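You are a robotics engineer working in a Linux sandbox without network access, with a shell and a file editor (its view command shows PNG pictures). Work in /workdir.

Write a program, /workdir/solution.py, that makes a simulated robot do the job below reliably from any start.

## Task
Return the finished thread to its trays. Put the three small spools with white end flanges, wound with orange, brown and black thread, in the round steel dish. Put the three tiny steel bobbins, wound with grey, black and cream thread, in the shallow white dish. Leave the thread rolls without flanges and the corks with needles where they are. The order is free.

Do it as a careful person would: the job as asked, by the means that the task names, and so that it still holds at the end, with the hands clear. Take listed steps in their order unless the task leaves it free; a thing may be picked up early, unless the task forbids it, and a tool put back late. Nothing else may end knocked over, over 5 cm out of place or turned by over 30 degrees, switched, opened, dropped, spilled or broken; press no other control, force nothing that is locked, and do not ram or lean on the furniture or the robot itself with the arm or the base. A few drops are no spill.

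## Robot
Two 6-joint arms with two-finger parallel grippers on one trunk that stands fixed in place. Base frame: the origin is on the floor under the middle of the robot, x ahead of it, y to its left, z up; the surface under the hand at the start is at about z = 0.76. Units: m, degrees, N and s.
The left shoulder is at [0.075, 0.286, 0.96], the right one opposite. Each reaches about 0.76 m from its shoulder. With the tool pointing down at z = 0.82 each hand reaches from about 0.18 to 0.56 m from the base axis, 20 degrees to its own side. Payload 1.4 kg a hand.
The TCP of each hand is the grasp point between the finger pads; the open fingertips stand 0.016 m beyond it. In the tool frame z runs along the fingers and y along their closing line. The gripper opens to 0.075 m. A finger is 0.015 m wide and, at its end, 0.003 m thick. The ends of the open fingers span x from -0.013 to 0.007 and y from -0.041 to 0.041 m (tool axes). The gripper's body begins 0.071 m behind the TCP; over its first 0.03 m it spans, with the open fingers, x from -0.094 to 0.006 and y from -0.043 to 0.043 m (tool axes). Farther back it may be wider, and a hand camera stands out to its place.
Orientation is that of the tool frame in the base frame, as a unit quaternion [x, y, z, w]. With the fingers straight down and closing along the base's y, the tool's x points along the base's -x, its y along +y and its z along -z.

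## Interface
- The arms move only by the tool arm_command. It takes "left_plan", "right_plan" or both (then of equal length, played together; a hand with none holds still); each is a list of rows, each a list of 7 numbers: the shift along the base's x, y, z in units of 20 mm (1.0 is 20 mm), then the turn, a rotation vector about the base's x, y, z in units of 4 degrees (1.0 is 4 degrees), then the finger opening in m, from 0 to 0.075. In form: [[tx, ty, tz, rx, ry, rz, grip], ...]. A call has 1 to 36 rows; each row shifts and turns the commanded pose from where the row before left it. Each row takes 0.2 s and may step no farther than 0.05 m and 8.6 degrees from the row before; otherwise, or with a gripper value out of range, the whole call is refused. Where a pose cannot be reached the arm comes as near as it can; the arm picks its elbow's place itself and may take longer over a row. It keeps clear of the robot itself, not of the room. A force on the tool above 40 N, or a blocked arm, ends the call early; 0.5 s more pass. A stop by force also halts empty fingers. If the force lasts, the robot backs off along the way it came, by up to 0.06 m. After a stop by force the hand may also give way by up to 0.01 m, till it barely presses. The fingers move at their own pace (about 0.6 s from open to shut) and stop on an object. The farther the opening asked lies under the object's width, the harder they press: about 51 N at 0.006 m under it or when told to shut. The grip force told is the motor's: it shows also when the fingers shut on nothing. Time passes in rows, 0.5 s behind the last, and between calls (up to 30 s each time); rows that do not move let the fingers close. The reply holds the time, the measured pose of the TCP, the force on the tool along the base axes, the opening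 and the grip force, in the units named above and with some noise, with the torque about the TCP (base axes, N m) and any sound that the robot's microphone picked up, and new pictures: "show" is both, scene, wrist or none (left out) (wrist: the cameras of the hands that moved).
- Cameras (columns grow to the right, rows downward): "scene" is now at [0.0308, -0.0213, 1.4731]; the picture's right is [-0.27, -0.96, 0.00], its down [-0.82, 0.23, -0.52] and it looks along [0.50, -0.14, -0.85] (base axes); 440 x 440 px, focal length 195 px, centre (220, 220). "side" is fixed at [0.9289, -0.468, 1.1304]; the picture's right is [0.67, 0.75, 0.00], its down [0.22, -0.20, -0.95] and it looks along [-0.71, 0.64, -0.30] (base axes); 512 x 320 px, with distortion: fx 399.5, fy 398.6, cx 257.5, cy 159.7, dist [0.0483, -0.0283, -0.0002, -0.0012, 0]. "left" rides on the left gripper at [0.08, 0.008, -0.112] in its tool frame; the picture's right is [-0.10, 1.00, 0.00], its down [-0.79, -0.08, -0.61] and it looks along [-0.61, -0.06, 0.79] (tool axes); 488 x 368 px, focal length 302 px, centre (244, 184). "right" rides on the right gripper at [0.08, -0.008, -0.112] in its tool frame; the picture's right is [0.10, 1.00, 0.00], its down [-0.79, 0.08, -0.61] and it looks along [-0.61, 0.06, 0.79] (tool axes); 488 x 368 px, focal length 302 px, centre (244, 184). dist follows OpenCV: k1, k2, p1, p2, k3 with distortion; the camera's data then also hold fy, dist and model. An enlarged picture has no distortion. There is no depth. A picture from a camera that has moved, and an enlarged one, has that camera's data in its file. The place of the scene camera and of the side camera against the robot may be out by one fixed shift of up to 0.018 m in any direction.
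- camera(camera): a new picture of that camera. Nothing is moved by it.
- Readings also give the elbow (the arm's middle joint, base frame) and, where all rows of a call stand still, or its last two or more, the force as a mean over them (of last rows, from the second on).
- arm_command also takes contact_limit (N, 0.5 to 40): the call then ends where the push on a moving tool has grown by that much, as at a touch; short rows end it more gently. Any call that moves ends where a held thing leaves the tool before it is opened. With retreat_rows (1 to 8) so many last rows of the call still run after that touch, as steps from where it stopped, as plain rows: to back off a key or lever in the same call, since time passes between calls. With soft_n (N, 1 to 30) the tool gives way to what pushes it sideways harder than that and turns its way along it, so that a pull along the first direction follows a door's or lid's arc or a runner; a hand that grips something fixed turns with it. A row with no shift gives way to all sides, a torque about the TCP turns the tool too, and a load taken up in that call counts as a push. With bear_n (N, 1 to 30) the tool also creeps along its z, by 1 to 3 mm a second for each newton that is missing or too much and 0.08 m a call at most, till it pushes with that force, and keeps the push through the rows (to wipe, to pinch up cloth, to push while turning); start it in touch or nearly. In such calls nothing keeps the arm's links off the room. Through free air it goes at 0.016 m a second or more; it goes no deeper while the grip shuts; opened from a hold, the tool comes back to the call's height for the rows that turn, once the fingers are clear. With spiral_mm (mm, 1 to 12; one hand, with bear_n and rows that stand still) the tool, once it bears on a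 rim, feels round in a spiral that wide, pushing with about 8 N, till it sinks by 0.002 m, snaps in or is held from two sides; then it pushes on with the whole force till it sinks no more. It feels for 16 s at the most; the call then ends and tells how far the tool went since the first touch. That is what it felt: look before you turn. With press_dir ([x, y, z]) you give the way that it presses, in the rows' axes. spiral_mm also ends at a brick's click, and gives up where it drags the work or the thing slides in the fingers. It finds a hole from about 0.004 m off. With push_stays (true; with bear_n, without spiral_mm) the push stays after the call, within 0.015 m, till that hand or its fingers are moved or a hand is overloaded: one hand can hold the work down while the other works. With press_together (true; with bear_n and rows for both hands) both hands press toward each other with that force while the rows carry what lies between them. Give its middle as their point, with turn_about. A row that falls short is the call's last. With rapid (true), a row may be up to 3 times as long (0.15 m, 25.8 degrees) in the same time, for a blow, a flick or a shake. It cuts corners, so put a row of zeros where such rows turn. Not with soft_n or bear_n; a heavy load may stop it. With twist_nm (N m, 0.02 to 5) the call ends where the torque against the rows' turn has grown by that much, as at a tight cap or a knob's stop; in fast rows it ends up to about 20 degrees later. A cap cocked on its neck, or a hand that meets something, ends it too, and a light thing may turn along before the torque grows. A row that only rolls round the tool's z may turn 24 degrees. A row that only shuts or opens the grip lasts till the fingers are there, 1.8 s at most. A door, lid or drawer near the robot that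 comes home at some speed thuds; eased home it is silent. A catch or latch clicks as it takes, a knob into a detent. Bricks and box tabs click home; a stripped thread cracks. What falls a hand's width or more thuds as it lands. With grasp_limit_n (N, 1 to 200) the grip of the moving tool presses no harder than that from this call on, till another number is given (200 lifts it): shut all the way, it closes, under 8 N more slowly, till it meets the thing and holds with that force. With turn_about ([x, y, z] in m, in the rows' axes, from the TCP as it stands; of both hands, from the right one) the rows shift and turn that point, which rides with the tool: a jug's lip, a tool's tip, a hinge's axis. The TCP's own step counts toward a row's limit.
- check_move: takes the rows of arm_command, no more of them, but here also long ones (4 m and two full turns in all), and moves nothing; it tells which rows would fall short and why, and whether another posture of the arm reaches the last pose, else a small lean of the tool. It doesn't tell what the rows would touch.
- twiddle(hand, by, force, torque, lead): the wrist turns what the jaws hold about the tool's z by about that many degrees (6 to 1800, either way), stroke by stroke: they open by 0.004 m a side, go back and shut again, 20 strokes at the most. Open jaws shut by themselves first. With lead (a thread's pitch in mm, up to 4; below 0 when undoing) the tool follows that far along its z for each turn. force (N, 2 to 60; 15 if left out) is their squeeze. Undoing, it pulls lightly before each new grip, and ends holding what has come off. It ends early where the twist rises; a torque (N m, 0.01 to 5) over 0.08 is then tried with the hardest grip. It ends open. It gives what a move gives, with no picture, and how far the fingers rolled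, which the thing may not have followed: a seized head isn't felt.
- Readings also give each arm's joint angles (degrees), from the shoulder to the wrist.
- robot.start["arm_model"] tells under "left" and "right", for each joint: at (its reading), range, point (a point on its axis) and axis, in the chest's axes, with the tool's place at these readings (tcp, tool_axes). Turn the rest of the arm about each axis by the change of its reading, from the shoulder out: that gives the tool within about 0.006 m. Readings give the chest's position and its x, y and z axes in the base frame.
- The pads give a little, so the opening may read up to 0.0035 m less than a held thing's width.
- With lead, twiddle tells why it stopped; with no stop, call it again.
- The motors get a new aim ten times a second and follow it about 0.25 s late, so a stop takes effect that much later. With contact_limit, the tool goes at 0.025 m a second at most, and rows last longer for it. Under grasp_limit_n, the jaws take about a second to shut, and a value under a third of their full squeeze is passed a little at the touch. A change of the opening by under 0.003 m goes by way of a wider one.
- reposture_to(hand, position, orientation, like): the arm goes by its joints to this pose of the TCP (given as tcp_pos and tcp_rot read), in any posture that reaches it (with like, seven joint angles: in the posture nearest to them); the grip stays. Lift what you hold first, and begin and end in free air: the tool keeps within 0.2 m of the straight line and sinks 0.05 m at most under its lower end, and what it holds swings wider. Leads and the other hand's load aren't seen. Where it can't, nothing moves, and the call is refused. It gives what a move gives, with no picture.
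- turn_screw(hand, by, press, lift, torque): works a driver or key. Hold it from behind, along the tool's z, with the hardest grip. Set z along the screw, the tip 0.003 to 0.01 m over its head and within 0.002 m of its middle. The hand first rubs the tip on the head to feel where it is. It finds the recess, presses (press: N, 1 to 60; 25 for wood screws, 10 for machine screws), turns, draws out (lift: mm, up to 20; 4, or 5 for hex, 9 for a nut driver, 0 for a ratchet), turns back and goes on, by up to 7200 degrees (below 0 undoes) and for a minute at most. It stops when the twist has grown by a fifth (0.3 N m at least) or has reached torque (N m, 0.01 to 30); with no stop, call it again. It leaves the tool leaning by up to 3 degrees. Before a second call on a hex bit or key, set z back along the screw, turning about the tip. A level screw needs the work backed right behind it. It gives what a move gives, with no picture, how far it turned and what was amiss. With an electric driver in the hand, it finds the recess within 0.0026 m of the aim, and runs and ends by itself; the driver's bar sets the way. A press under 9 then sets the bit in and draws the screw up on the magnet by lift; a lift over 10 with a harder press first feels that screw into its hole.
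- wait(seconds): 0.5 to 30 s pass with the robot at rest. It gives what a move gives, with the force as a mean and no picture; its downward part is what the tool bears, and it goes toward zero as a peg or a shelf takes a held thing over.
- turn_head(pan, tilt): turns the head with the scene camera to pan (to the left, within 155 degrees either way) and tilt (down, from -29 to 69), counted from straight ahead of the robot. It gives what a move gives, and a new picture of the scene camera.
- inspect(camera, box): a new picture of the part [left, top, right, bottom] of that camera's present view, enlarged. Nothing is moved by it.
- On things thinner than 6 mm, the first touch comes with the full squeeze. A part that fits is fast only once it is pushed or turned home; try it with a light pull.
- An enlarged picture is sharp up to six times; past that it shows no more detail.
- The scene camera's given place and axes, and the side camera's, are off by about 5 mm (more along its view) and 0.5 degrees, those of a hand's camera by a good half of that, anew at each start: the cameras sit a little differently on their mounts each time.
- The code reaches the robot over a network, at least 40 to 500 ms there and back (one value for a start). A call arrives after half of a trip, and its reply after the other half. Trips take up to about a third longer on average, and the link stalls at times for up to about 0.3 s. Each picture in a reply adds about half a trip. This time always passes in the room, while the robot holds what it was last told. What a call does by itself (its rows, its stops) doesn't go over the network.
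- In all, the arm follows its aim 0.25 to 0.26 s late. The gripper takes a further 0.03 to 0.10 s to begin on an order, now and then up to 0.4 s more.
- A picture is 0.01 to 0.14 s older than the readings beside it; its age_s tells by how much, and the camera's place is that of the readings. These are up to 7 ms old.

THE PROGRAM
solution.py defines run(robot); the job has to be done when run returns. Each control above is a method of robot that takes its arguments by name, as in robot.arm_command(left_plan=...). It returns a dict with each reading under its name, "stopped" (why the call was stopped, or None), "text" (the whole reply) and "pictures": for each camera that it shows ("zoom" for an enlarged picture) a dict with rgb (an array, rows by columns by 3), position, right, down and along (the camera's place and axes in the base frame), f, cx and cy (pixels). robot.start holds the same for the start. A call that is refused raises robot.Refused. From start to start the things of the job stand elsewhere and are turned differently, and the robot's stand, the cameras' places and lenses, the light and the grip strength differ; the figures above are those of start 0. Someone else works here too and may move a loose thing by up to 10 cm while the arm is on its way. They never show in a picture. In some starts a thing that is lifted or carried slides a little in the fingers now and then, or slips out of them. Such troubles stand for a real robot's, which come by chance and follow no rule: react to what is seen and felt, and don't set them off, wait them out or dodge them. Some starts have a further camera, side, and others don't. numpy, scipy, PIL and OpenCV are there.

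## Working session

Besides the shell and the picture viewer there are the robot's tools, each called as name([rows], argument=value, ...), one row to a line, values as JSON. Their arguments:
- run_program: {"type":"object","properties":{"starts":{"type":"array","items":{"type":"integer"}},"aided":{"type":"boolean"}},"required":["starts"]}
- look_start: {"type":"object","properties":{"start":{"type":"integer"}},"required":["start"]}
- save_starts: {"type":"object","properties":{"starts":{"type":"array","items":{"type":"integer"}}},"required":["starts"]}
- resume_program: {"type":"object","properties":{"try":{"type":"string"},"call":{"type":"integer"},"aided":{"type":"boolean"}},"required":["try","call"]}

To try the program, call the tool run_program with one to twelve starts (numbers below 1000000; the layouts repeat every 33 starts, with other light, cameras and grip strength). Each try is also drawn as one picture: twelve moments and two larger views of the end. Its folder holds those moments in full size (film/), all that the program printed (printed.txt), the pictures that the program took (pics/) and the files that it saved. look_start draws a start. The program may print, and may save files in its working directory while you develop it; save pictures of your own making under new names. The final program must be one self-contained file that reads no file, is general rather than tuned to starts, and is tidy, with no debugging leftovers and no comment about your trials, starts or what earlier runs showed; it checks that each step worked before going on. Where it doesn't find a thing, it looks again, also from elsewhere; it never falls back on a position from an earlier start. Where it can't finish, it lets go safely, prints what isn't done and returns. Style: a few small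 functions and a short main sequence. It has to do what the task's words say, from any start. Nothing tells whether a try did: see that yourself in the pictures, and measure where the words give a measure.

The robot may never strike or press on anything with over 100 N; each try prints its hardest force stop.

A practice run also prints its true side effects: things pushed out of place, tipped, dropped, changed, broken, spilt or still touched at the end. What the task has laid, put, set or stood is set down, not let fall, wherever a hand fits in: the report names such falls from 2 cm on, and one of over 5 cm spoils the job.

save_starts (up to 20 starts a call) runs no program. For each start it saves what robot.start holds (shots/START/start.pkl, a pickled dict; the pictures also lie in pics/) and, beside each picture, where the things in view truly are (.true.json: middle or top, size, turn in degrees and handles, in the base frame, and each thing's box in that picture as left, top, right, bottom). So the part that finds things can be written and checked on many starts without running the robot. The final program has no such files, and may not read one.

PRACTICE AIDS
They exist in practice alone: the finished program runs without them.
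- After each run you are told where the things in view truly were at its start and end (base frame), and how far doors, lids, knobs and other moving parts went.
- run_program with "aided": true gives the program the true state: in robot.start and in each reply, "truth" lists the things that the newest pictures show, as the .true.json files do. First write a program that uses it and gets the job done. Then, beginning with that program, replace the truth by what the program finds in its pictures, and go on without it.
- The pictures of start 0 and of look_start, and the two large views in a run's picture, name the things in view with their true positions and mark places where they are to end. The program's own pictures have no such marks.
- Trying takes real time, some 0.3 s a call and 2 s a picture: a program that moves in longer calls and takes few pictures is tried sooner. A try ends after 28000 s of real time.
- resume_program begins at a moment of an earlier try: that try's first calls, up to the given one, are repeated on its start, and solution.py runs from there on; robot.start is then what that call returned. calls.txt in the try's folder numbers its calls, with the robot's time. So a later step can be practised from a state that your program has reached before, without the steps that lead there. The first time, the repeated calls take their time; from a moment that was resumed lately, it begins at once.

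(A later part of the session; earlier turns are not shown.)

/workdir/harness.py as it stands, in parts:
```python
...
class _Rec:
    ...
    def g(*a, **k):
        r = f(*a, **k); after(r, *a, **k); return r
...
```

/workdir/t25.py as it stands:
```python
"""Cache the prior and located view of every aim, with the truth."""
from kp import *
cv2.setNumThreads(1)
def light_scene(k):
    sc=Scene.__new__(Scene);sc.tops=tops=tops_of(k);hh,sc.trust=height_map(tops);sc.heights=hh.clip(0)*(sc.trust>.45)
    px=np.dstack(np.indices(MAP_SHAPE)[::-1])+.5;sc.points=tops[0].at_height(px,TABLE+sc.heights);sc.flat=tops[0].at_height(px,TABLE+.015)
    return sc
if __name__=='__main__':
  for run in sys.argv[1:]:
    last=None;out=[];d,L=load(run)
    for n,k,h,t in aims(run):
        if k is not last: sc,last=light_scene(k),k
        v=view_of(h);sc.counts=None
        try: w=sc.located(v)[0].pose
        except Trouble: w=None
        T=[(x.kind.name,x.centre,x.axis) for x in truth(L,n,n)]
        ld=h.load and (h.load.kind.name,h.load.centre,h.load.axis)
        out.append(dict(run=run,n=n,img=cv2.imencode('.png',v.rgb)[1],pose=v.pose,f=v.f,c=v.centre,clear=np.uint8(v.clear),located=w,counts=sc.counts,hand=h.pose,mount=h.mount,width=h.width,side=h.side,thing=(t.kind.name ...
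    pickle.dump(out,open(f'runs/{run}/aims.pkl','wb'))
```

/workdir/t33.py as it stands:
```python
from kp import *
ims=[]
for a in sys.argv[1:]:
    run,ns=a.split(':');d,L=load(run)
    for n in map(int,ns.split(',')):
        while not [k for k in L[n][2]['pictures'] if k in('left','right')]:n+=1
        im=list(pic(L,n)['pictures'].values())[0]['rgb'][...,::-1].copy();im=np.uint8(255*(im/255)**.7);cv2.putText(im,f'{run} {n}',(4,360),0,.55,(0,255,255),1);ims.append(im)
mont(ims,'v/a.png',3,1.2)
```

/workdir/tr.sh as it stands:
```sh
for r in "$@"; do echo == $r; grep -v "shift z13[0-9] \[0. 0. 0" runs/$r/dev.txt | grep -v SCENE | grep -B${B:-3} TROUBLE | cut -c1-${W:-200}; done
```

View /workdir/runs/020_start549334/film.png

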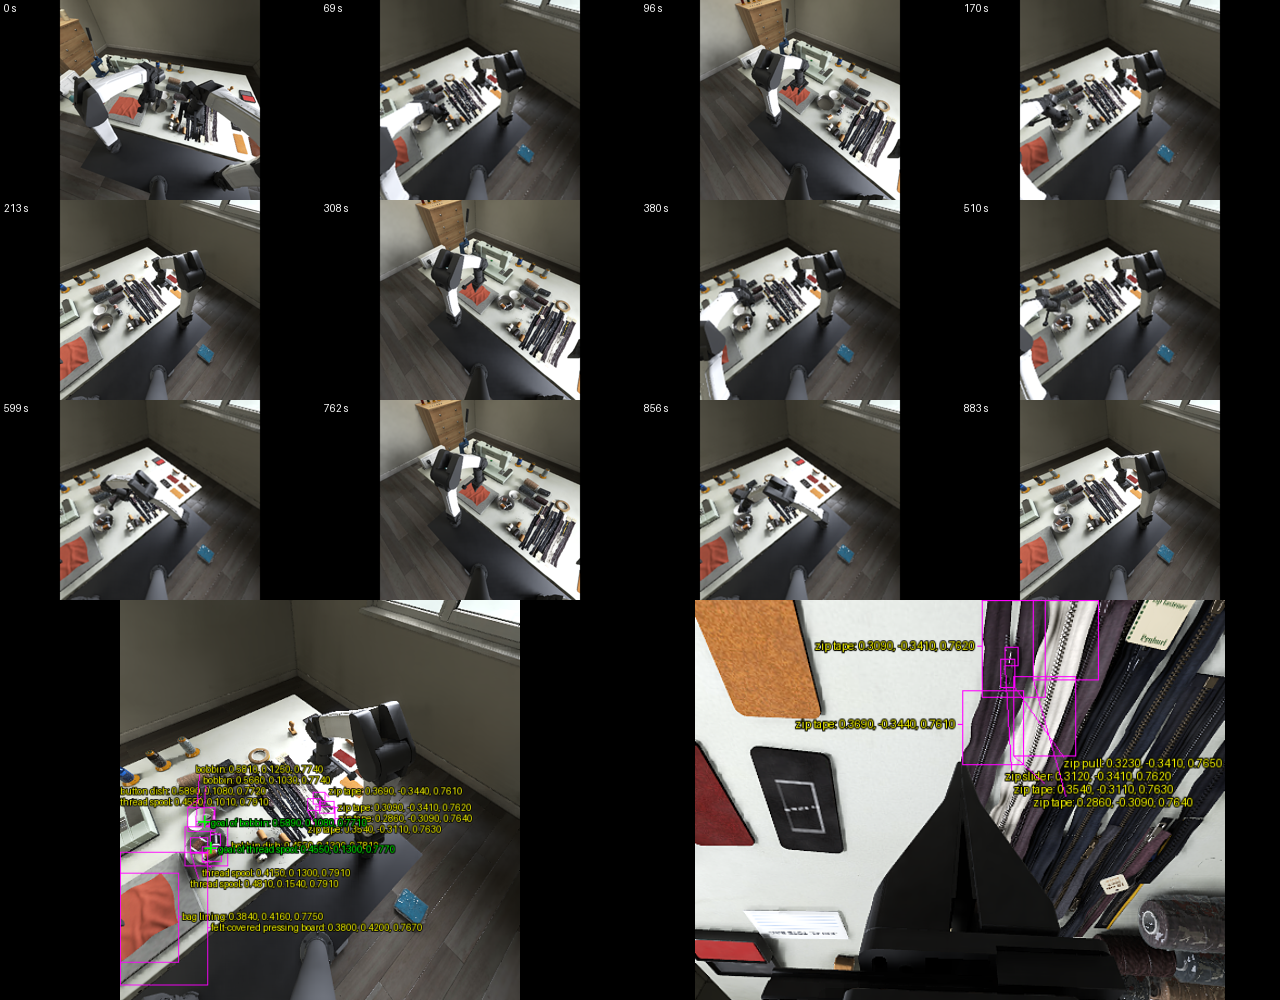

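```bash
cd /workdir && cat t49.py; python t49.py 020_start549334 25 32; python t49.py 020_start265222 25 32; python t33.py 020_start549334:23,27,52 020_start265222:23,27,52
```

```text
from kp import *
d,L=load(sys.argv[1])
for n in range(int(sys.argv[2]),int(sys.argv[3])+1):
    name,kw,r=L[n]
    if name!='arm_command': continue
    side='left' if 'left_plan' in kw else 'right';P=np.array(kw[side+'_plan'])
    print(n,side,len(P),'cmd',P[:,:3].sum(0)*20,P[:,3:6].sum(0)*4,'pos',np.array(r[side+'_tcp_pos'])*1e3,'eul',Rotation.from_matrix(Rotation.from_quat(r[side+'_tcp_rot']).as_matrix()@DOWN).as_euler('ZXY',degrees=True),'F',r[side+'_force'],'J',r[side+'_joint angles'])
    for t in r.get('truth',[]):
        if t['name'] in('bobbin','button dish') and len(sys.argv)>4: print('    ',t['name'],t['centre'],t['yaw'],t['tilt'])
25 left 1 cmd [0. 0. 0.] [0. 0. 0.] pos [385.9  -7.5 824.7] eul [-99.4   0.7 -23.8] F [1.3, -1.4, -1.1] J [40.6, 38.3, 0.0, 89.0, 39.3, 70.2, -56.6]
26 left 9 cmd [-0.2 -1.4 -2.7] [0. 0. 0.] pos [385.4  -7.8 822.1] eul [-99.5   0.6 -23.6] F [2.0, -0.4, 0.5] J [40.6, 38.6, 0.0, 89.0, 39.2, 70.2, -56.7]
27 left 1 cmd [0. 0. 0.] [0. 0. 0.] pos [385.3  -7.8 822.1] eul [-99.5   0.6 -23.6] F [1.7, -1.7, 0.3] J [40.6, 38.6, 0.0, 89.0, 39.2, 70.2, -56.7]
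28 left 13 cmd [ -0.8  -1.  -36.1] [0. 0. 0.] pos [392.  -29.9 809.7] eul [-99.8   3.2 -28.5] F [-1.6, 0.5, 4.6] J [41.1, 40.1, 0.0, 90.8, 30.8, 67.5, -55.8]
29 left 13 cmd [ -7.5  21.1 -23.7] [0. 0. 0.] pos [390.9 -33.5 800.3] eul [-100.4    5.6  -33.3] F [-1.9, -2.0, 7.0] J [40.4, 38.9, 0.0, 97.1, 21.6, 64.2, -56.5]
30 left 12 cmd [-1.6  0.2 30. ] [0. 0. 0.] pos [375.7  11.8 792.9] eul [-99.3   0.5 -23.9] F [3.9, -3.2, -0.8] J [39.3, 37.8, 0.0, 97.9, 31.5, 69.7, -57.7]
31 left 33 cmd [-49.4 343.2 100.7] [16.2 12.  96.3] pos [323.4 353.7 893.7] eul [-3.4  1.3 -0.9] F [-2.9, -0.2, 1.0] J [-8.8, 10.7, 0.0, 112.8, 55.4, 91.1, -12.4]
25 left 1 cmd [0. 0. 0.] [0. 0. 0.] pos [333.   33.5 825.6] eul [-99.3   3.8 -12.9] F [0.6, 0.4, -0.7] J [46.0, 27.6, 0.0, 105.7, 35.9, 81.9, -53.0]
26 left 9 cmd [-0.9 -1.6 -3.3] [0. 0. 0.] pos [331.9  32.1 821.5] eul [-99.3   3.9 -13. ] F [-0.6, 0.8, -0.2] J [46.3, 28.0, 0.0, 106.0, 35.0, 82.1, -52.7]
27 left 1 cmd [0. 0. 0.] [0. 0. 0.] pos [331.9  32.1 821.6] eul [-99.3   3.9 -13. ] F [-0.7, 0.1, 0.3] J [46.3, 28.0, 0.0, 106.0, 35.0, 82.1, -52.7]
28 left 13 cmd [ -0.4  -0.3 -34.6] [0. 0. 0.] pos [334.8  27.3 815.6] eul [-99.1   4.9 -13.8] F [-1.1, 1.8, 15.8] J [46.4, 28.6, 0.0, 106.8, 32.3, 81.9, -52.3]
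29 left 12 cmd [ -3.3   4.5 -28.6] [0. 0. 0.] pos [333.6  12.  784. ] eul [-98.9   5.3 -18.5] F [-3.4, 1.0, 11.9] J [46.6, 32.2, 0.0, 110.1, 22.2, 78.7, -51.6]
30 left 12 cmd [-0.6  0.1 30. ] [0. 0. 0.] pos [328.   35.5 788.6] eul [-99.1   3.8 -12.9] F [0.1, 0.0, -0.1] J [46.3, 31.1, 0.0, 110.0, 28.0, 82.0, -52.5]
31 left 32 cmd [ -8.1 311.3 106.6] [ 7.2  6.  96.2] pos [319.3 347.  895.8] eul [-4.1  3.9 -2. ] F [0.0, 0.5, -0.2] J [-6.3, 8.1, 0.0, 115.2, 54.0, 93.5, -10.6]
```

View /workdir/v/a.png

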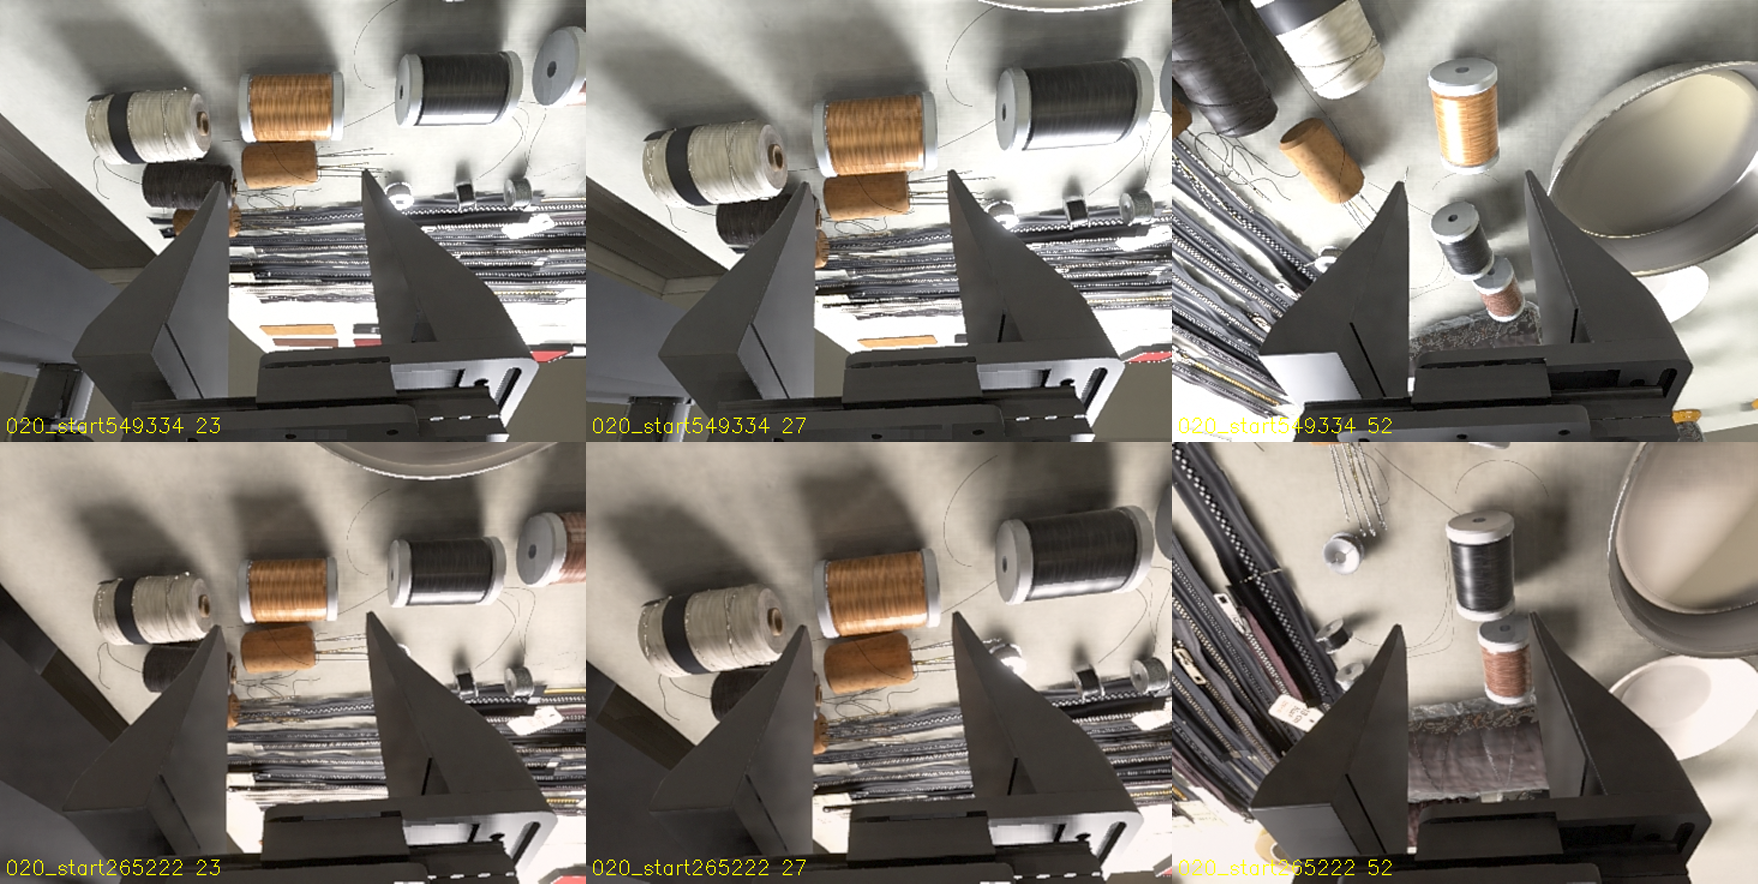

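```bash
cd /workdir && cat t51.py; grep -h GRASP runs/019_*/dev.txt runs/020_*/dev.txt | awk '{print $(NF-2)}' | sort -n | uniq -c | tr '\n' ';'; B=22 W=180 bash tr.sh 020_start611033
```

```text
"""Planned grasps against the true cork and needles."""
from t25 import *
from multiprocessing import Pool
from scipy.spatial import cKDTree
class R: pass
def job(run):
    d,L=load(run);r=R();r.start=pic(L,0);hands=[Hand(r,h) for h in('left','right')]
    S=[k for k in keeps(d) if k[0]=='scene'];o=[];seen=set()
    c=np.r_[S[0][3][0][1][:2],0]
    cork=Thing(Kind('c',.014,.046),c+[-.088,-.18,.774],np.eye(3)[0]).surface(.002)
    nd=np.concatenate([np.linspace(c+[-.065,-.18+y*.5,.774+z*.5],c+[-.022,-.18+y,.774+z],20) for y,z in((-.006,.015),(.003,.017),(0,.008),(-.009,.002),(.009,.005))])
    nd2=np.mgrid[-.135:-.085:12j,-.255:-.225:8j,.77:.793:6j].reshape(3,-1).T+c
    tree=cKDTree(np.r_[cork,nd,nd2])
    for k in S:
        T=[th(x) for x in k[3]];sc=Scene.__new__(Scene);sc.dishes=dict(zip(HOME,T[:2]))
        out=[t for t in T[2:] if not sc.at_home(t)]
        if not out: continue
        reel=min(out,key=lambda t:(t.kind!=SPOOL,t.centre[0]))
        if tuple((reel.centre*100).round()) in seen: continue
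        seen.add(tuple((reel.centre*100).round()));sc=light_scene(k);sc.dishes=dict(zip(HOME,T[:2]));sc.reels=T[2:]
        room=sc.room(reel);h,g=choose_grasp(hands,sc,room,reel,[])
        cl=tree.query(carried(g.pose,np.concatenate(gripper_parts(g.opening,.002))))[0].min()
        o.append('%s%s%s o%.0f c%.1f t%.0f'%(reel.kind.name[0].upper(),h.side[0],np.degrees(g.pose[3:]).astype(int).tolist(),g.opening*1e3,g.cost,cl*1e3))
    return run+' '+' | '.join(o)
if __name__=='__main__':
    with Pool(2) as p: print('\n'.join(p.map(job,sys.argv[1:],1)))
      3 18;      1 21;      1 22;      3 23;      3 25;      4 26;      7 27;     11 28;      3 29;      1 34;      5 37;     12 38;      3 39;      2 42;      1 43;      3 46;      2 48;      5 49;      9 50;     26 51;      5 52;      2 53;      5 56;      5 57;      2 58;      1 59;      1 61;      1 63;      1 74;      2 75;== 020_start611033
[20 14s] GRASP left [383.9   4.7  21.3 -98.4  -0.2 -24.9] open 58 cost 3.7
[20 14s]   shift z129 [0. 0. 0.] F [0.3, -0.9, -0.7]
[23 43s]   look 0.30 off [ 3.2  7.1 -3.4] skew [ 2.1 -1.9 -0.6] at [386.4  11.5  86.6 -99.2   0.9 -22.4]
[23 43s]   fit spool [1.8 1.9 0.2] 0.56 0.51
[25 51s]   look 0.34 off [ 2.1  6.4 -3.6] skew [ 2.2 -1.8 -0.6] at [384.7   5.   61.  -98.5   0.1 -24.8]
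[25 51s]   fit spool [1.2 1.7 0.2] 0.53 0.46
[27 60s]   shift z57 [0.2 0.4 1. ] F [2.0, -1.5, -0.1]
[28 61s]   look 0.33 off [ 2.3  5.9 -3.9] skew [ 2.3 -1.9 -0.5] at [385.7   6.2  58.2 -98.4   0.2 -24.7]
[28 61s]   fit spool [1.2 1.4 0.1] 0.53 0.47
[29 68s]   shift z55 [ 0.7 -1.1  0.7] F [0.9, -0.5, -0.4]
[30 71s]   shift z21 [-0.8 -0.3  0.4] F [-0.6, 0.6, 1.2]
[31 76s] TROUBLE the fingers are empty
[32 79s]   shift z52 [-1.8  1.2 -2.1] F [0.9, -0.8, -0.1]
[51 91s] GRASP left [ 390.2   70.5   22.  -122.1   -0.1   -0.7] open 75 cost 4.9
[54 118s]   look 0.16 off [ 2.3  5.9 -3.9] skew [ 2.3 -1.9 -0.5] at [ 388.2   70.6   90.5 -122.4   -0.5   -0.5]
[54 118s]   fit spool [1.6 3.3 0.3] 0.45 0.40
[56 126s]   look 0.13 off [ 0.8  2.7 -4.2] skew [ 2.3 -1.9 -0.5] at [ 389.7   71.    63.5 -122.1   -0.1   -0.7]
[56 126s]   fit spool [-0.2 -0.4 -0.5] 0.41 0.35
[57 134s]   shift z58 [ 0.4 -0.2 -0.9] F [-1.3, 1.4, -1.5]
[58 135s]   look 0.13 off [ 0.9  3.1 -3.6] skew [ 2.3 -1.9 -0.5] at [ 390.7   70.2   57.1 -122.     0.    -0.7]
[58 135s]   fit spool [-0.1 -0.2 -0.5] 0.39 0.33
[58 135s]   shift z56 [ 0.6 -0.1  1.6] F [-0.4, 0.5, -0.3]
[59 143s]   shift z22 [-0.3  0.8  1.7] F [1.3, -1.4, -0.3]
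[60 146s]   grip 0.0 -> 57.7 [ 390.3   71.2   23.3 -122.    -0.1   -0.7]
[61 147s]   grip 66.7 -> 66.8 [ 390.1   71.1   23.4 -122.    -0.1   -0.7]
[62 151s]   shift z80 [-0.2  0.  -2.1] F [1.8, -1.9, 0.1]
[63 156s]   grip 0.0 -> 0.0 [ 390.    71.2   78.5 -122.    -0.5   -0.6]
[63 156s] TROUBLE the fingers did not close on the spool
--
[267 612s]   fit white dish [-1.  -2.8  1.4] 0.71 0.66
[268 616s]   shift z61 [-0.8 -1.3 -7.2] F [-3.3, -2.7, 0.7]
[269 618s]   shift z36 [0.5 1.  6.7] F [-3.2, -1.4, 1.4]
[269 618s]   shift z36 [0.  0.  6.7] F [-3.2, -1.4, 1.4]
[270 620s]   grip 19.9 -> 20.2 [592.9 129.   43.  120.1 -49.1 -15.4]
[271 623s]   shift z84 [-0.2 -0.9 -6.3] F [5.8, 4.4, -1.4]
[272 626s]   grip 0.0 -> 0.0 [562.4 110.1  76.2 120.4 -48.4 -15.2]
[273 629s]   shift z93 [ 0.5 -0.4 -0.2] F [-0.4, -0.6, -1.3]
[293 643s] GRASP left [386.7  64.8  21.8  52.7  -1.1 -29.8] open 74 cost 7.1
[296 665s]   look 0.46 off [ 2.8  3.3 -0.6] skew [ 2.2 -2.2 -1.4] at [387.3  64.2  97.9  51.8  -1.4 -30.4]
[296 665s]   fit spool [-0.4 -1.8  0. ] 0.73 0.63
[298 672s]   look 0.41 off [ 3.1  4.7 -0.1] skew [ 1.9 -2.  -1.4] at [386.8  64.6  59.1  52.7  -1.  -29.7]
[298 672s]   fit spool [-0.3 -1.5  0.1] 0.75 0.65
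[300 680s]   shift z58 [0.1 0.2 0.1] F [-2.6, 3.3, 0.6]
[301 680s]   look 0.41 off [ 4.1  5.4 -0. ] skew [ 1.8 -2.1 -1.3] at [386.8  64.2  58.2  52.8  -1.1 -29.6]
[301 680s]   fit spool [-0.3 -1.3  0. ] 0.74 0.63
[302 686s]   shift z56 [1.6 0.5 1.1] F [-3.4, 2.8, -0.2]
[304 691s]   shift z22 [-0.3 -1.5 -0.1] F [0.0, 1.2, 0.0]
[305 693s]   grip 0.0 -> 58.8 [386.   63.8  21.8  53.   -1.  -29.6]
[306 695s]   grip 67.8 -> 67.9 [386.   63.5  21.8  53.   -1.  -29.6]
[307 698s]   shift z79 [ 1.  -0.3  1.2] F [-2.1, 2.8, -0.4]
[308 704s]   grip 0.0 -> 0.0 [386.8  63.5  80.1  53.   -1.4 -29.6]
[308 704s] TROUBLE the fingers did not close on the spool
```

```bash
cd /workdir && grep -E "SCENE|GRASP|TROUBLE" runs/020_start611033/dev.txt | cut -c1-330; python t33.py 020_start611033:28,54,58,296,301,330; sed -n '/^\[308/,$p' runs/020_start611033/dev.txt | cut -c1-160 | head -40
```

```text
[20 14s] SCENE (40, 58) st[456.9 134.   21. ]U 0.70 | wh[592.8 112.7  12. ]U 0.77 | sp[462.1   1.   17. ]173/0 16.87 | sp[383.3   0.8  17. ]173/0 12.03 | sp[527.2   5.8  17. ]175/0 11.38 | bo[432.8 -78.5   5.5]U 14.79 | bo[ 491.5 -100.5   10.4]15/0 14.78 | bo[ 527.3 -102.9   10.4]4/0 12.68
[20 14s] GRASP left [383.9   4.7  21.3 -98.4  -0.2 -24.9] open 58 cost 3.7
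[31 76s] TROUBLE the fingers are empty
[51 91s] SCENE (40, 58) st[456.8 134.1  21. ]U 0.56 | wh[592.8 112.7  12. ]U 0.77 | sp[389.1  68.8  17. ]164/0 21.62 | sp[462.1   1.1  17. ]173/0 17.09 | sp[527.7   6.2  17. ]177/0 11.38 | bo[ 491.5 -100.4   10.4]15/0 14.56 | bo[432.8 -78.4   5.5]U 14.12 | bo[ 527.3 -103.    10.4]2/0 11.05
[51 91s] GRASP left [ 390.2   70.5   22.  -122.1   -0.1   -0.7] open 75 cost 4.9
[63 156s] TROUBLE the fingers did not close on the spool
[82 168s] SCENE (40, 58) st[457.  134.1  21. ]U 0.57 | wh[592.8 112.7  12. ]U 0.77 | sp[389.2  68.2  17. ]164/0 23.13 | sp[462.1   1.1  17. ]173/0 16.77 | sp[527.2   5.8  17. ]175/0 10.85 | bo[432.8 -78.4   5.5]U 14.36 | bo[ 491.5 -100.4   10.4]14/0 14.34 | bo[ 527.2 -102.9   10.4]3/0 11.53
[82 168s] GRASP left [458.7   1.5  22.   -6.   -1.4 -17.2] open 51 cost 0.6
[123 263s] SCENE (40, 58) st[457.4 134.4  20.9]U 0.61 | wh[592.9 112.7  12. ]U 0.78 | sp[389.1  68.1  17. ]164/0 22.50 | sp[420.8 132.2  31. ]74/0 19.12 | sp[527.8   6.1  17. ]176/0 14.16 | bo[432.8 -78.4   5.5]U 14.86 | bo[ 491.5 -100.3   10.4]15/0 13.89 | bo[ 527.3 -102.9   10.4]4/0 11.81
[123 263s] GRASP left [523.7   6.5  22.8  -3.2  -3.3 -28.4] open 52 cost 1.2
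[166 358s] SCENE (40, 58) st[457.3 134.1  21. ]U 0.59 | wh[592.8 112.6  12. ]U 0.78 | sp[389.2  68.1  17. ]164/0 21.25 | sp[423.8 131.4  31. ]73/0 17.66 | sp[459.6  99.8  31. ]32/0 14.93 | bo[432.8 -78.5   5.5]U 15.98 | bo[ 491.6 -100.5   10.4]14/0 15.09 | bo[ 527.3 -102.8   10.4]4/0 11.17
[166 358s] GRASP left [430.  -72.4  18.8 -65.9   0.  -21.6] open 38 cost 4.4
[207 451s] SCENE (40, 58) st[457.3 134.3  21. ]U 0.63 | wh[592.8 112.6  12. ]U 0.74 | sp[389.2  68.1  17. ]164/0 21.04 | sp[423.8 131.5  31. ]74/0 17.22 | sp[459.7  99.8  31. ]33/0 15.32 | bo[578.2 119.2  14. ]U 18.56 | bo[ 491.5 -100.5   10.4]15/0 14.75 | bo[ 527.3 -102.9   10.4]5/0 12.16
[207 451s] GRASP right [491.1 -98.7  22.  -74.9  -0.2   0.5] open 26 cost 0.6
[249 544s] SCENE (40, 58) st[457.1 134.1  21. ]U 0.65 | wh[592.8 112.7  12. ]U 0.75 | sp[389.1  68.1  17. ]163/0 20.98 | sp[423.8 131.4  31. ]73/0 17.88 | sp[459.6  99.9  31. ]33/0 13.87 | bo[578.1 119.2  14. ]U 15.57 | bo[ 527.3 -102.9   10.4]5/0 12.47 | bo[590.5 102.2  18.9]37/0 11.64
[249 544s] GRASP right [ 527.2 -103.8   22.1  -85.4    1.2   14.3] open 29 cost 0.8
[293 643s] SCENE (40, 58) st[457.2 134.2  20.9]U 0.67 | wh[592.7 112.5  12. ]U 0.72 | sp[389.3  68.2  17. ]163/0 21.66 | sp[423.9 131.5  31. ]73/0 18.17 | sp[459.7  99.8  31. ]33/0 15.55 | bo[604.4 135.5  18.9]27/0 14.39 | bo[590.4 102.2  18.9]36/0 12.80 | bo[577.3 118.6  14. ]U 12.48
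[293 643s] GRASP left [386.7  64.8  21.8  52.7  -1.1 -29.8] open 74 cost 7.1
[308 704s] TROUBLE the fingers did not close on the spool
[327 714s] SCENE (40, 58) st[457.1 134.2  21. ]U 0.67 | wh[592.8 112.6  12. ]U 0.72 | sp[389.3  67.9  17. ]163/0 21.34 | sp[423.8 131.5  31. ]74/0 18.46 | sp[459.7 100.   31. ]33/0 14.98 | bo[604.5 135.7  18.9]28/0 15.90 | bo[577.4 118.8  14. ]U 12.30 | bo[589.7 102.6  18.9]40/0 10.75
[327 714s] GRASP left [ 390.3   69.7   22.  -120.9    0.3   -0.9] open 75 cost 7.3
[367 810s] SCENE (40, 58) st[457.4 133.5  21. ]U 0.67 | wh[592.8 112.5  12. ]U 0.74 | sp[424.4 131.5  31. ]74/0 19.62 | sp[462.9  97.1  31. ]33/0 14.15 | sp[493.5 154.5  31. ]116/0 9.94 | bo[604.4 135.6  18.9]28/0 14.93 | bo[577.4 118.6  14. ]U 13.35 | bo[590.4 102.3  18.9]37/0 11.30
[308 704s]   grip 0.0 -> 0.0 [386.8  63.5  80.1  53.   -1.4 -29.6]
[308 704s] TROUBLE the fingers did not close on the spool
[327 714s] SCENE (40, 58) st[457.1 134.2  21. ]U 0.67 | wh[592.8 112.6  12. ]U 0.72 | sp[389.3  67.9  17. ]163/0 21.34 | sp[423.8 131.5  31. ]74/0 18.46 | sp[45
[327 714s] GRASP left [ 390.3   69.7   22.  -120.9    0.3   -0.9] open 75 cost 7.3
[327 714s]   shift z130 [0. 0. 0.] F [3.9, 0.5, -0.2]
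[330 738s]   look 0.34 off [4.7 5.3 0.1] skew [ 1.9 -1.5 -1.3] at [ 390.7   69.    90.1 -121.1   -0.6   -0.8]
[330 738s]   fit spool [2.3 0.  0.2] 0.39 0.34
[332 746s]   look 0.25 off [ 2.4  5.3 -0.1] skew [ 1.9 -1.5 -1.3] at [ 390.3   69.7   63.3 -120.9    0.5   -1. ]
[332 746s]   fit spool [-0.1 -0.4  0.2] 0.40 0.33
[334 754s]   shift z58 [ 0.1  0.1 -1.3] F [-1.6, 2.5, -0.6]
[335 755s]   look 0.25 off [ 2.5  5.7 -0.3] skew [ 1.9 -1.5 -1.3] at [ 390.2   69.9   56.8 -120.7    0.4   -1. ]
[335 755s]   fit spool [0.1 0.1 0.1] 0.37 0.28
[335 755s]   shift z56 [ 0.  -0.   0.8] F [-1.7, 2.8, -0.1]
[336 762s]   shift z22 [ 0.3 -0.9  0.4] F [1.3, -1.8, -0.5]
[337 765s]   grip 0.0 -> 52.9 [ 390.6   69.    22.3 -120.7    0.4   -1. ]
[337 765s] RELEASE steel dish [486.7 151.7  41.   29.8   0.2 -12.1] cost 0.5
[338 769s]   shift z91 [-1.9  1.  -3.7] F [-3.2, 1.3, -1.9]
[341 780s]   fit steel dish [1.4 1.5 0.5] 0.63 0.96
[343 784s]   fit steel dish [0.7 0.7 0.3] 0.55 0.74
[344 787s]   shift z66 [ 0.2 -1.2  2.7] F [-2.1, 0.5, -0.2]
[345 790s]   shift z41 [ 0.9  1.5 -2. ] F [3.9, -1.7, -0.9]
[345 790s]   shift z41 [ 0.  0. -2.] F [3.9, -1.7, -0.9]
[346 792s]   grip 59.7 -> 59.6 [487.6 152.9  38.8  29.5   0.5 -12.8]
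[347 796s]   shift z96 [ 0.5  0.5 -1.6] F [6.7, -1.9, -0.2]
[348 800s]   grip 0.0 -> 0.1 [488.2 152.9  94.2  29.7   0.6 -12.7]
[367 810s] SCENE (40, 58) st[457.4 133.5  21. ]U 0.67 | wh[592.8 112.5  12. ]U 0.74 | sp[424.4 131.5  31. ]74/0 19.62 | sp[462.9  97.1  31. ]33/0 14.15 | sp[493
```

View /workdir/v/a.png

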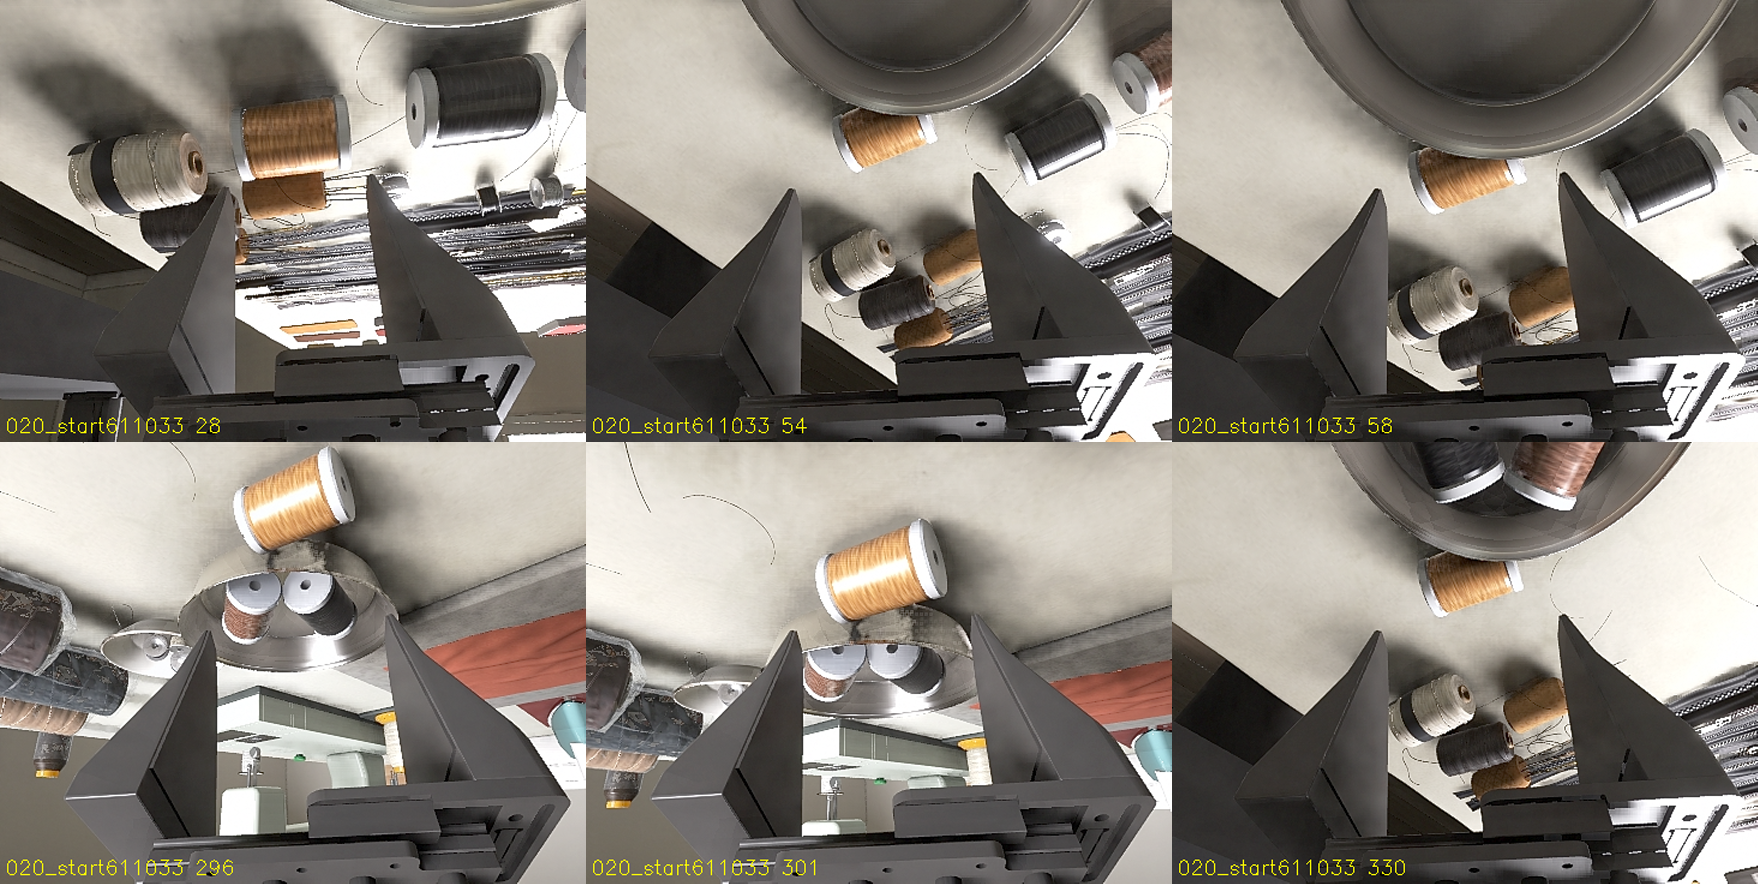

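```bash
cd /workdir && cat > t59.py <<'E'
import re,glob,sys,numpy as np
rows=[]
for f in sorted(sum((glob.glob(f'runs/{p}_*/dev.txt') for p in sys.argv[1:]),[])):
    for part in open(f).read().split('GRASP')[1:]:
        part=part.split('SCENE')[0];head=part.split('\n')[0]
        op=float(re.search(r'open (\d+)',head)[1]);g=re.search(r'grip 0.0 -> ([\d.]+)',part);t=re.search(r'TROUBLE (.*)',part)
        k=re.search(r'fit (spool|bobbin)',part);pre=part.split('grip')[0]
        sh=re.findall(r'\[(\d+) \d+s\]   shift z\d+ (\[.*?\]) F (\[.*?\])',pre.split('TROUBLE')[0])
        rows.append((k and k[1],op,g and float(g[1]),t and t[1][:28],f[5:-8],head,sh[-1][1:] if sh else '',int(sh[-1][0])-int(sh[-2][0]) if len(sh)>1 else 0))
for r in sorted(rows,key=lambda r:(str(r[0]),r[1])):
    if r[3] or r[2] is None or r[1]-r[2]<11.5 or r[1]>54: print(*r)
E
python t59.py 011 012 013 014 015 016 017 018 019 020 | cut -c1-220
```

```text
bobbin 18.0 11.1 None 019_start4229  right [499.4 -99.2  21.7 -73.    2.2 -25.5] open 18 cost 3.6 ('[0.2 0.2 0.2]', '[-4.5, -2.3, 0.3]') 1
bobbin 18.0 11.1 None 019_start4229  right [ 537.7 -108.8   22.1  -85.5    0.7   14.5] open 18 cost 2.5 ('[-0.7 -0.3 -1.9]', '[-2.4, -0.4, -0.2]') 2
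bobbin 18.0 11.1 None 020_start549334  right [493.2 -93.4  21.6 -74.2   1.9 -25.5] open 18 cost 2.9 ('[-1.2 -0.9  0. ]', '[-1.5, -1.3, 0.6]') 2
bobbin 21.0 11.0 None 019_start9748  left [444.  -93.1  21.9 -73.1  -3.6 -29.2] open 21 cost 3.2 ('[ 0.9 -0.3  0.1]', '[0.4, 0.1, 0.8]') 1
bobbin 22.0 11.1 None 020_start583767  left [441.7 -92.   21.3 -75.    0.9 -29.1] open 22 cost 2.4 ('[-1.1  0.5 -0.1]', '[1.7, -1.3, -0.8]') 1
bobbin 27.0 11.3 the right arm does not get t 017_start16  right [ 524.6 -112.6   18.6  -87.5    0.2   10.3] open 27 cost 0.6 ('[0.7 0.3 1.4]', '[0.0, -0.1, 1.4]') 1
bobbin 28.0 11.0 the white dish is not where  011_start11  right [ 523.7 -105.8   18.6  -86.6    0.1   10.2] open 28 cost 0.6 ('[ 1.1  0.  -0.6]', '[1.7, -0.1, 3.0]') 1
bobbin 28.0 11.1 the right arm does not get t 017_start11  right [ 523.8 -105.9   18.6  -86.7    0.1   10.2] open 28 cost 0.6 ('[ 0.1 -1.2 -0.4]', '[-3.6, -1.4, 1.2]') 1
bobbin 28.0 11.0 the right arm does not get t 017_start31  right [ 524.9 -111.7   18.6  -85.8    0.1    9.7] open 28 cost 0.6 ('[-0.3  0.6  1.7]', '[2.3, 0.0, 0.1]') 1
bobbin 29.0 22.0 None 011_start12  right [ 530.9 -143.9   18.5  -78.8    2.     2.9] open 29 cost 0.8 ('[ 0.2 -1.5 -1.7]', '[0.4, 1.1, -1.1]') 2
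bobbin 29.0 11.0 the right arm does not get t 011_start13  right [ 489.7 -105.9   20.6  -88.1   -5.1   20.3] open 29 cost 2.6 ('[1.4 0.7 2.8]', '[0.5, 0.3, 1.9]') 2
bobbin 29.0 11.2 the right arm does not get t 018_start25  right [ 429.7 -113.4   22.    92.7   -0.     1.1] open 29 cost 0.5 ('[-0.7  0.8  1. ]', '[2.4, 1.6, -1.6]') 1
bobbin 30.0 11.2 the white dish is not where  011_start27  right [ 524.9 -105.8   18.8  -85.6    0.4   11.1] open 30 cost 0.7 ('[ 0.2 -0.2  0.5]', '[-3.9, -0.2, -0.6]') 1
bobbin 34.0 10.8 the white dish is not where  011_start11  right [ 488.6 -104.2   20.4  -80.8   -4.2   15.8] open 34 cost 3.4 ('[0.9 0.4 0.6]', '[2.4, 0.9, -0.3]') 1
bobbin 34.0 10.8 the white dish is not where  011_start13  right [452.6 -98.6  21.  -73.8  -7.5 -17. ] open 34 cost 4.1 ('[1.7 0.3 3.4]', '[2.3, 0.6, 3.0]') 2
bobbin 35.0 None the fingers do not get down  017_start27  left [487.5 -98.4  18.4 -74.    0.6 -33.9] open 35 cost 4.8 ('[ 2.4 -2.1  9.1]', '[-7.3, 5.9, 4.1]') 2
bobbin 37.0 None the bobbin is not where it w 019_start5340  left [443.5 -58.6  18.8 -40.7   0.  -22.8] open 37 cost 4.6 ('[1.2 0.1 3.8]', '[3.2, -2.8, 2.0]') 7
bobbin 38.0 19.9 the white dish is not where  011_start9  left [402.1 -78.7  18.6 -53.    0.  -18.2] open 38 cost 4.1 ('[ 0.6 -2.3  4.6]', '[2.9, -1.2, 1.0]') 2
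bobbin 38.0 20.2 the right arm does not get t 017_start31  right [ 412.3 -106.7   18.   106.5    0.    -0.3] open 38 cost 3.1 ('[0.3 0.3 0.9]', '[-3.0, -1.7, 0.3]') 1
bobbin 39.0 None the bobbin is not where it w 017_start31  left [407.5 -99.6  18.6 -51.7   0.  -21.7] open 39 cost 4.7 ('[0. 0. 0.]', '[-1.6, 0.8, 0.4]') 0
spool 42.0 33.2 None 020_start486691  left [329.  -51.3  26.9  -6.7 -17.9  -1.6] open 42 cost 3.1 ('[ 0.1  0.9 -0.4]', '[0.1, 0.4, 0.1]') 1
spool 43.0 33.3 None 019_start6406  left [337.4 -55.6  25.8  -6.3 -13.4  -3.3] open 43 cost 2.1 ('[0.5 0.8 0.2]', '[0.2, 0.9, -0.8]') 1
spool 46.0 None the spool is not where it wa 019_start3115  left [338.6  -5.8  26.6  -5.5 -15.3  -0.6] open 46 cost 2.8 ('[0. 0. 0.]', '[-1.5, -0.4, -0.4]') 0
spool 51.0 33.4 the steel dish is not where  011_start9  left [472.8  -0.9  21.2  -3.3  -5.1 -17.3] open 51 cost 0.8 ('[-0.  -0.3 -0.7]', '[-3.0, 2.0, -0.9]') 2
spool 51.0 None the spool is not where it wa 017_start22  left [530.    5.1  20.8  -3.7  -4.8 -27.6] open 51 cost 1.2 ('[0. 0. 0.]', '[0.6, -0.6, 0.2]') 0
spool 56.0 33.8 None 018_start32  left [482.3  47.6  28.1  -6.9  13.6 -20.5] open 56 cost 2.7 ('[ 0.1 -0.7 -1.1]', '[-7.0, 5.5, -1.3]') 1
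spool 56.0 None the spool is not where it wa 019_start3115  left [341.1  -3.3  21.5 -98.5  -0.5 -25.3] open 56 cost 4.1 ('[0. 0. 0.]', '[0.1, 0.5, 0.5]') 0
spool 56.0 33.4 None 019_start4229  left [390.   -2.7  32.1  -9.8 -26.1  -0.1] open 56 cost 4.7 ('[ 0.7  0.9 -1.2]', '[1.5, -0.7, 0.4]') 1
spool 56.0 50.3 None 019_start8633  left [341.6  54.2  21.8 -96.2   0.   -6.2] open 56 cost 4.6 ('[-0.3 -0.3 -0.6]', '[-0.5, -0.2, 1.0]') 1
spool 56.0 None the fingers do not get down  020_start265222  left [341.5  53.5  21.5 -96.5  -0.  -11.2] open 56 cost 3.5 ('[  2.1 -19.8  -3. ]', '[-3.4, 1.0, 11.9]') 2
spool 56.0 None the fingers do not get down  020_start549334  left [387.7   5.2  22.1 -96.9  -1.6 -22.6] open 56 cost 4.0 ('[  6.4 -24.7  14.3]', '[-1.9, -2.0, 7.0]') 2
spool 57.0 None the fingers do not get down  019_start3115  right [340.5  -8.5  22.2  82.7   1.9   6.9] open 57 cost 3.6 ('[-10.    1.   15.5]', '[1.6, 3.8, 14.0]') 2
spool 57.0 33.7 None 019_start5340  left [520.9   1.7  21.8  -5.2  -1.1 -27.6] open 57 cost 1.4 ('[ 0.5 -0.3  1.4]', '[1.6, -1.7, 1.3]') 2
spool 57.0 50.7 None 019_start7518  right [393.3  -4.8  21.9  83.9   0.2  -2.4] open 57 cost 4.0 ('[ 0.2 -0.3  1.8]', '[1.7, 1.1, -0.4]') 1
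spool 57.0 33.6 None 020_start252939  left [532.3  10.7  24.1  -6.3  -5.5 -27.5] open 57 cost 1.8 ('[ 0.4 -0.3  0.8]', '[-1.8, 2.5, -0.4]') 1
spool 57.0 32.8 None 020_start583767  left [333.2   4.2  32.5  -6.5 -25.6  -3. ] open 57 cost 4.8 ('[-0.4  0.4 -0.9]', '[-1.1, 1.1, 0.9]') 2
spool 58.0 33.3 None 011_start6  left [366.1  52.6  21.5 -12.7   5.7 -11.7] open 58 cost 1.6 ('[0.  0.1 0.5]', '[1.7, -2.0, -0.4]') 1
spool 58.0 50.7 None 019_start1026  right [279.1  45.4  21.5  82.5   0.3 -11.6] open 58 cost 3.1 ('[0.9 1.7 0.4]', '[1.5, 1.6, -0.1]') 1
spool 58.0 None the fingers are empty 020_start611033  left [383.9   4.7  21.3 -98.4  -0.2 -24.9] open 58 cost 3.7 ('[-0.8 -0.3  0.4]', '[-0.6, 0.6, 1.2]') 1
spool 59.0 51.1 None 020_start798089  right [339.6  -6.1  22.2  83.9   1.8   7. ] open 59 cost 4.2 ('[-0.5 -0.1 -0.9]', '[-1.0, -1.3, -0.7]') 1
spool 61.0 51.3 None 018_start21  right [381.1  -7.9  22.   84.1   0.   -1.3] open 61 cost 2.6 ('[1.  1.  2.4]', '[2.3, 3.2, 2.0]') 2
spool 61.0 51.3 None 020_start839014  left [387.4   5.9  23.5 -98.1  -4.5  -9.1] open 61 cost 4.7 ('[ 0.6 -0.  -6. ]', '[-7.4, 5.4, 5.0]') 2
spool 62.0 None the spool is not where it wa 017_start3  left [206.2  53.1  22.1   1.4   0.1   2.8] open 62 cost 2.7 ('[0. 0. 0.]', '[-2.9, -1.2, -0.5]') 0
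spool 63.0 33.2 None 011_start13  right [418.8  -1.1  22.3  -6.1   6.3 -21.4] open 63 cost 1.5 ('[1.1 0.1 1.5]', '[-0.2, 0.0, 0.7]') 1
spool 63.0 50.7 None 017_start16  right [380.9 -11.7  22.   83.    0.3  -1.1] open 63 cost 2.3 ('[ 0.3  0.  -1. ]', '[-2.4, -3.1, -0.2]') 2
spool 63.0 50.7 None 018_start26  left [335.1  57.4  22.  -96.2  -0.2   0.8] open 63 cost 2.2 ('[ 0.5 -0.1  0.1]', '[0.2, -1.5, 0.2]') 1
spool 63.0 52.3 None 020_start252939  left [391.7   6.7  24.4 -94.6  -6.   -7.8] open 63 cost 4.6 ('[ 0.   0.  -0.2]', '[0.8, 0.0, -0.4]') 1
spool 64.0 50.8 None 011_start27  right [380.   -5.5  22.   84.1   0.    0. ] open 64 cost 2.0 ('[ 0.3  1.  -0.2]', '[1.8, 2.9, -0.3]') 1
spool 64.0 48.5 None 011_start3  left [425.8  57.   22.  -94.2  -0.1   0.5] open 64 cost 2.2 ('[ 1.5 -0.3  0.8]', '[-2.8, 0.7, -0.2]') 1
spool 64.0 50.4 None 011_start6  left [290.8  54.6  21.8 -97.2   0.2  -5.3] open 64 cost 2.0 ('[-0.4  0.8  0.3]', '[-2.1, 0.0, -0.2]') 1
spool 64.0 50.7 None 017_start21  right [381.6  -7.7  22.   84.3   0.    0.1] open 64 cost 1.9 ('[-0.6 -0.2  0.9]', '[-3.0, -3.6, -0.4]') 1
spool 65.0 51.1 None 011_start3  left [282.4  51.2  21.9 -99.3  -0.2  -2.8] open 65 cost 1.9 ('[ 1.  -1.2 -0.4]', '[1.1, -1.0, -0.8]') 1
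spool 65.0 None the spool is not where it wa 017_start16  left [381.2  -7.3  21.8 -96.5  -0.   -5.3] open 65 cost 2.1 ('[0. 0. 0.]', '[2.6, 1.7, -1.3]') 0
spool 65.0 None the spool is not where it wa 017_start3  right [278.5  47.2  21.9  83.2   0.1  -3.3] open 65 cost 5.1 ('[0. 0. 0.]', '[1.3, 0.2, -0.8]') 0
spool 65.0 50.5 None 018_start32  left [342.5  45.3  21.8 -97.9  -0.1  -4.9] open 65 cost 1.9 ('[ 0.1 -0.  -0.3]', '[0.1, 0.3, -0.5]') 1
spool 66.0 50.4 None 011_start2  right [279.5 -55.4  22.   81.4   0.1   0.5] open 66 cost 1.8 ('[ 0.7  1.2 -0.3]', '[1.6, 2.5, -0.7]') 1
spool 66.0 None the spool is not where it wa 017_start27  left [380.6   0.2  20.9 -96.2   0.2 -21.2] open 66 cost 2.4 ('[0. 0. 0.]', '[1.8, 0.3, -0.8]') 0
spool 66.0 None the spool is not where it wa 017_start3  left [281.6  50.8  22.  -98.6  -0.    1.4] open 66 cost 1.8 ('[0. 0. 0.]', '[-1.6, -0.3, -0.8]') 0
spool 66.0 48.3 None 017_start3  left [425.   57.1  21.9 -93.9   0.1  -2. ] open 66 cost 2.1 ('[-0.3  0.1  0.4]', '[0.0, -0.1, 0.1]') 1
spool 66.0 51.1 None 018_start17  left [332.5  -5.9  21.9 -97.5   0.   -2.8] open 66 cost 2.0 ('[-0.8 -0.4  1.6]', '[-4.2, 5.2, 0.8]') 1
spool 66.0 50.7 None 018_start24  left [330.5  47.2  21.8 -96.4  -0.1  -4.6] open 66 cost 1.9 ('[-0.4  0.  -0.2]', '[2.3, -1.2, 0.5]') 1
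spool 66.0 33.4 None 018_start25  right [362.   -7.7  22.5  -7.4   3.6   0.8] open 66 cost 1.0 ('[ 0.1 -0.4 -0.2]', '[0.0, -0.5, 0.9]') 1
spool 66.0 51.0 None 018_start29  left [280.8  49.   22.  -97.   -0.1   0.4] open 66 cost 1.8 ('[-1.  -0.1 -1.1]', '[-0.5, -0.2, -0.6]') 1
spool 66.0 48.8 None 018_start3  left [423.7  57.1  21.9 -93.8   1.8  -1.6] open 66 cost 2.2 ('[ 1.  -1.1 -0.8]', '[3.0, -2.1, 0.1]') 1
spool 67.0 50.6 None 011_start13  left [343.6   0.1  22.  -96.4   0.   -1.4] open 67 cost 1.8 ('[-0.4  0.7 -1. ]', '[1.8, -1.8, -0.2]') 1
spool 67.0 None the spool is not where it wa 017_start3  left [ 207.2  -10.1   22.  -100.4    0.1   -1.2] open 67 cost 1.8 ('[0. 0. 0.]', '[-0.1, -0.2, 0.6]') 0
spool 70.0 None the spool is not where it wa 017_start3  right [278.5  47.4  21.9  78.   -0.6  -2.1] open 70 cost 2.5 ('[0. 0. 0.]', '[-0.5, -0.3, -0.8]') 0
spool 71.0 None the spool is not where it wa 017_start3  right [278.8  47.5  21.9  76.8  -0.1  -1.9] open 71 cost 8.7 ('[0. 0. 0.]', '[1.4, 0.1, 1.1]') 0
spool 74.0 None the spool is not where it wa 017_start3  left [ 280.5   52.3   22.3 -107.7   -5.6  -14.4] open 74 cost 6.9 ('[0. 0. 0.]', '[-2.4, 0.4, -1.7]') 0
spool 74.0 58.8 the fingers did not close on 020_start611033  left [386.7  64.8  21.8  52.7  -1.1 -29.8] open 74 cost 7.1 ('[-0.3 -1.5 -0.1]', '[0.0, 1.2, 0.0]') 2
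spool 75.0 None the spool is not where it wa 017_start3  left [265.2  20.3  24.8 -96.2 -10.1   4.1] open 75 cost 4.7 ('[0. 0. 0.]', '[0.0, 0.7, -1.3]') 0
spool 75.0 57.7 the fingers did not close on 020_start611033  left [ 390.2   70.5   22.  -122.1   -0.1   -0.7] open 75 cost 4.9 ('[-0.3  0.8  1.7]', '[1.3, -1.4, -0.3]') 1
spool 75.0 52.9 None 020_start611033  left [ 390.3   69.7   22.  -120.9    0.3   -0.9] open 75 cost 7.3 ('[ 0.3 -0.9  0.4]', '[1.3, -1.8, -0.5]') 1
```

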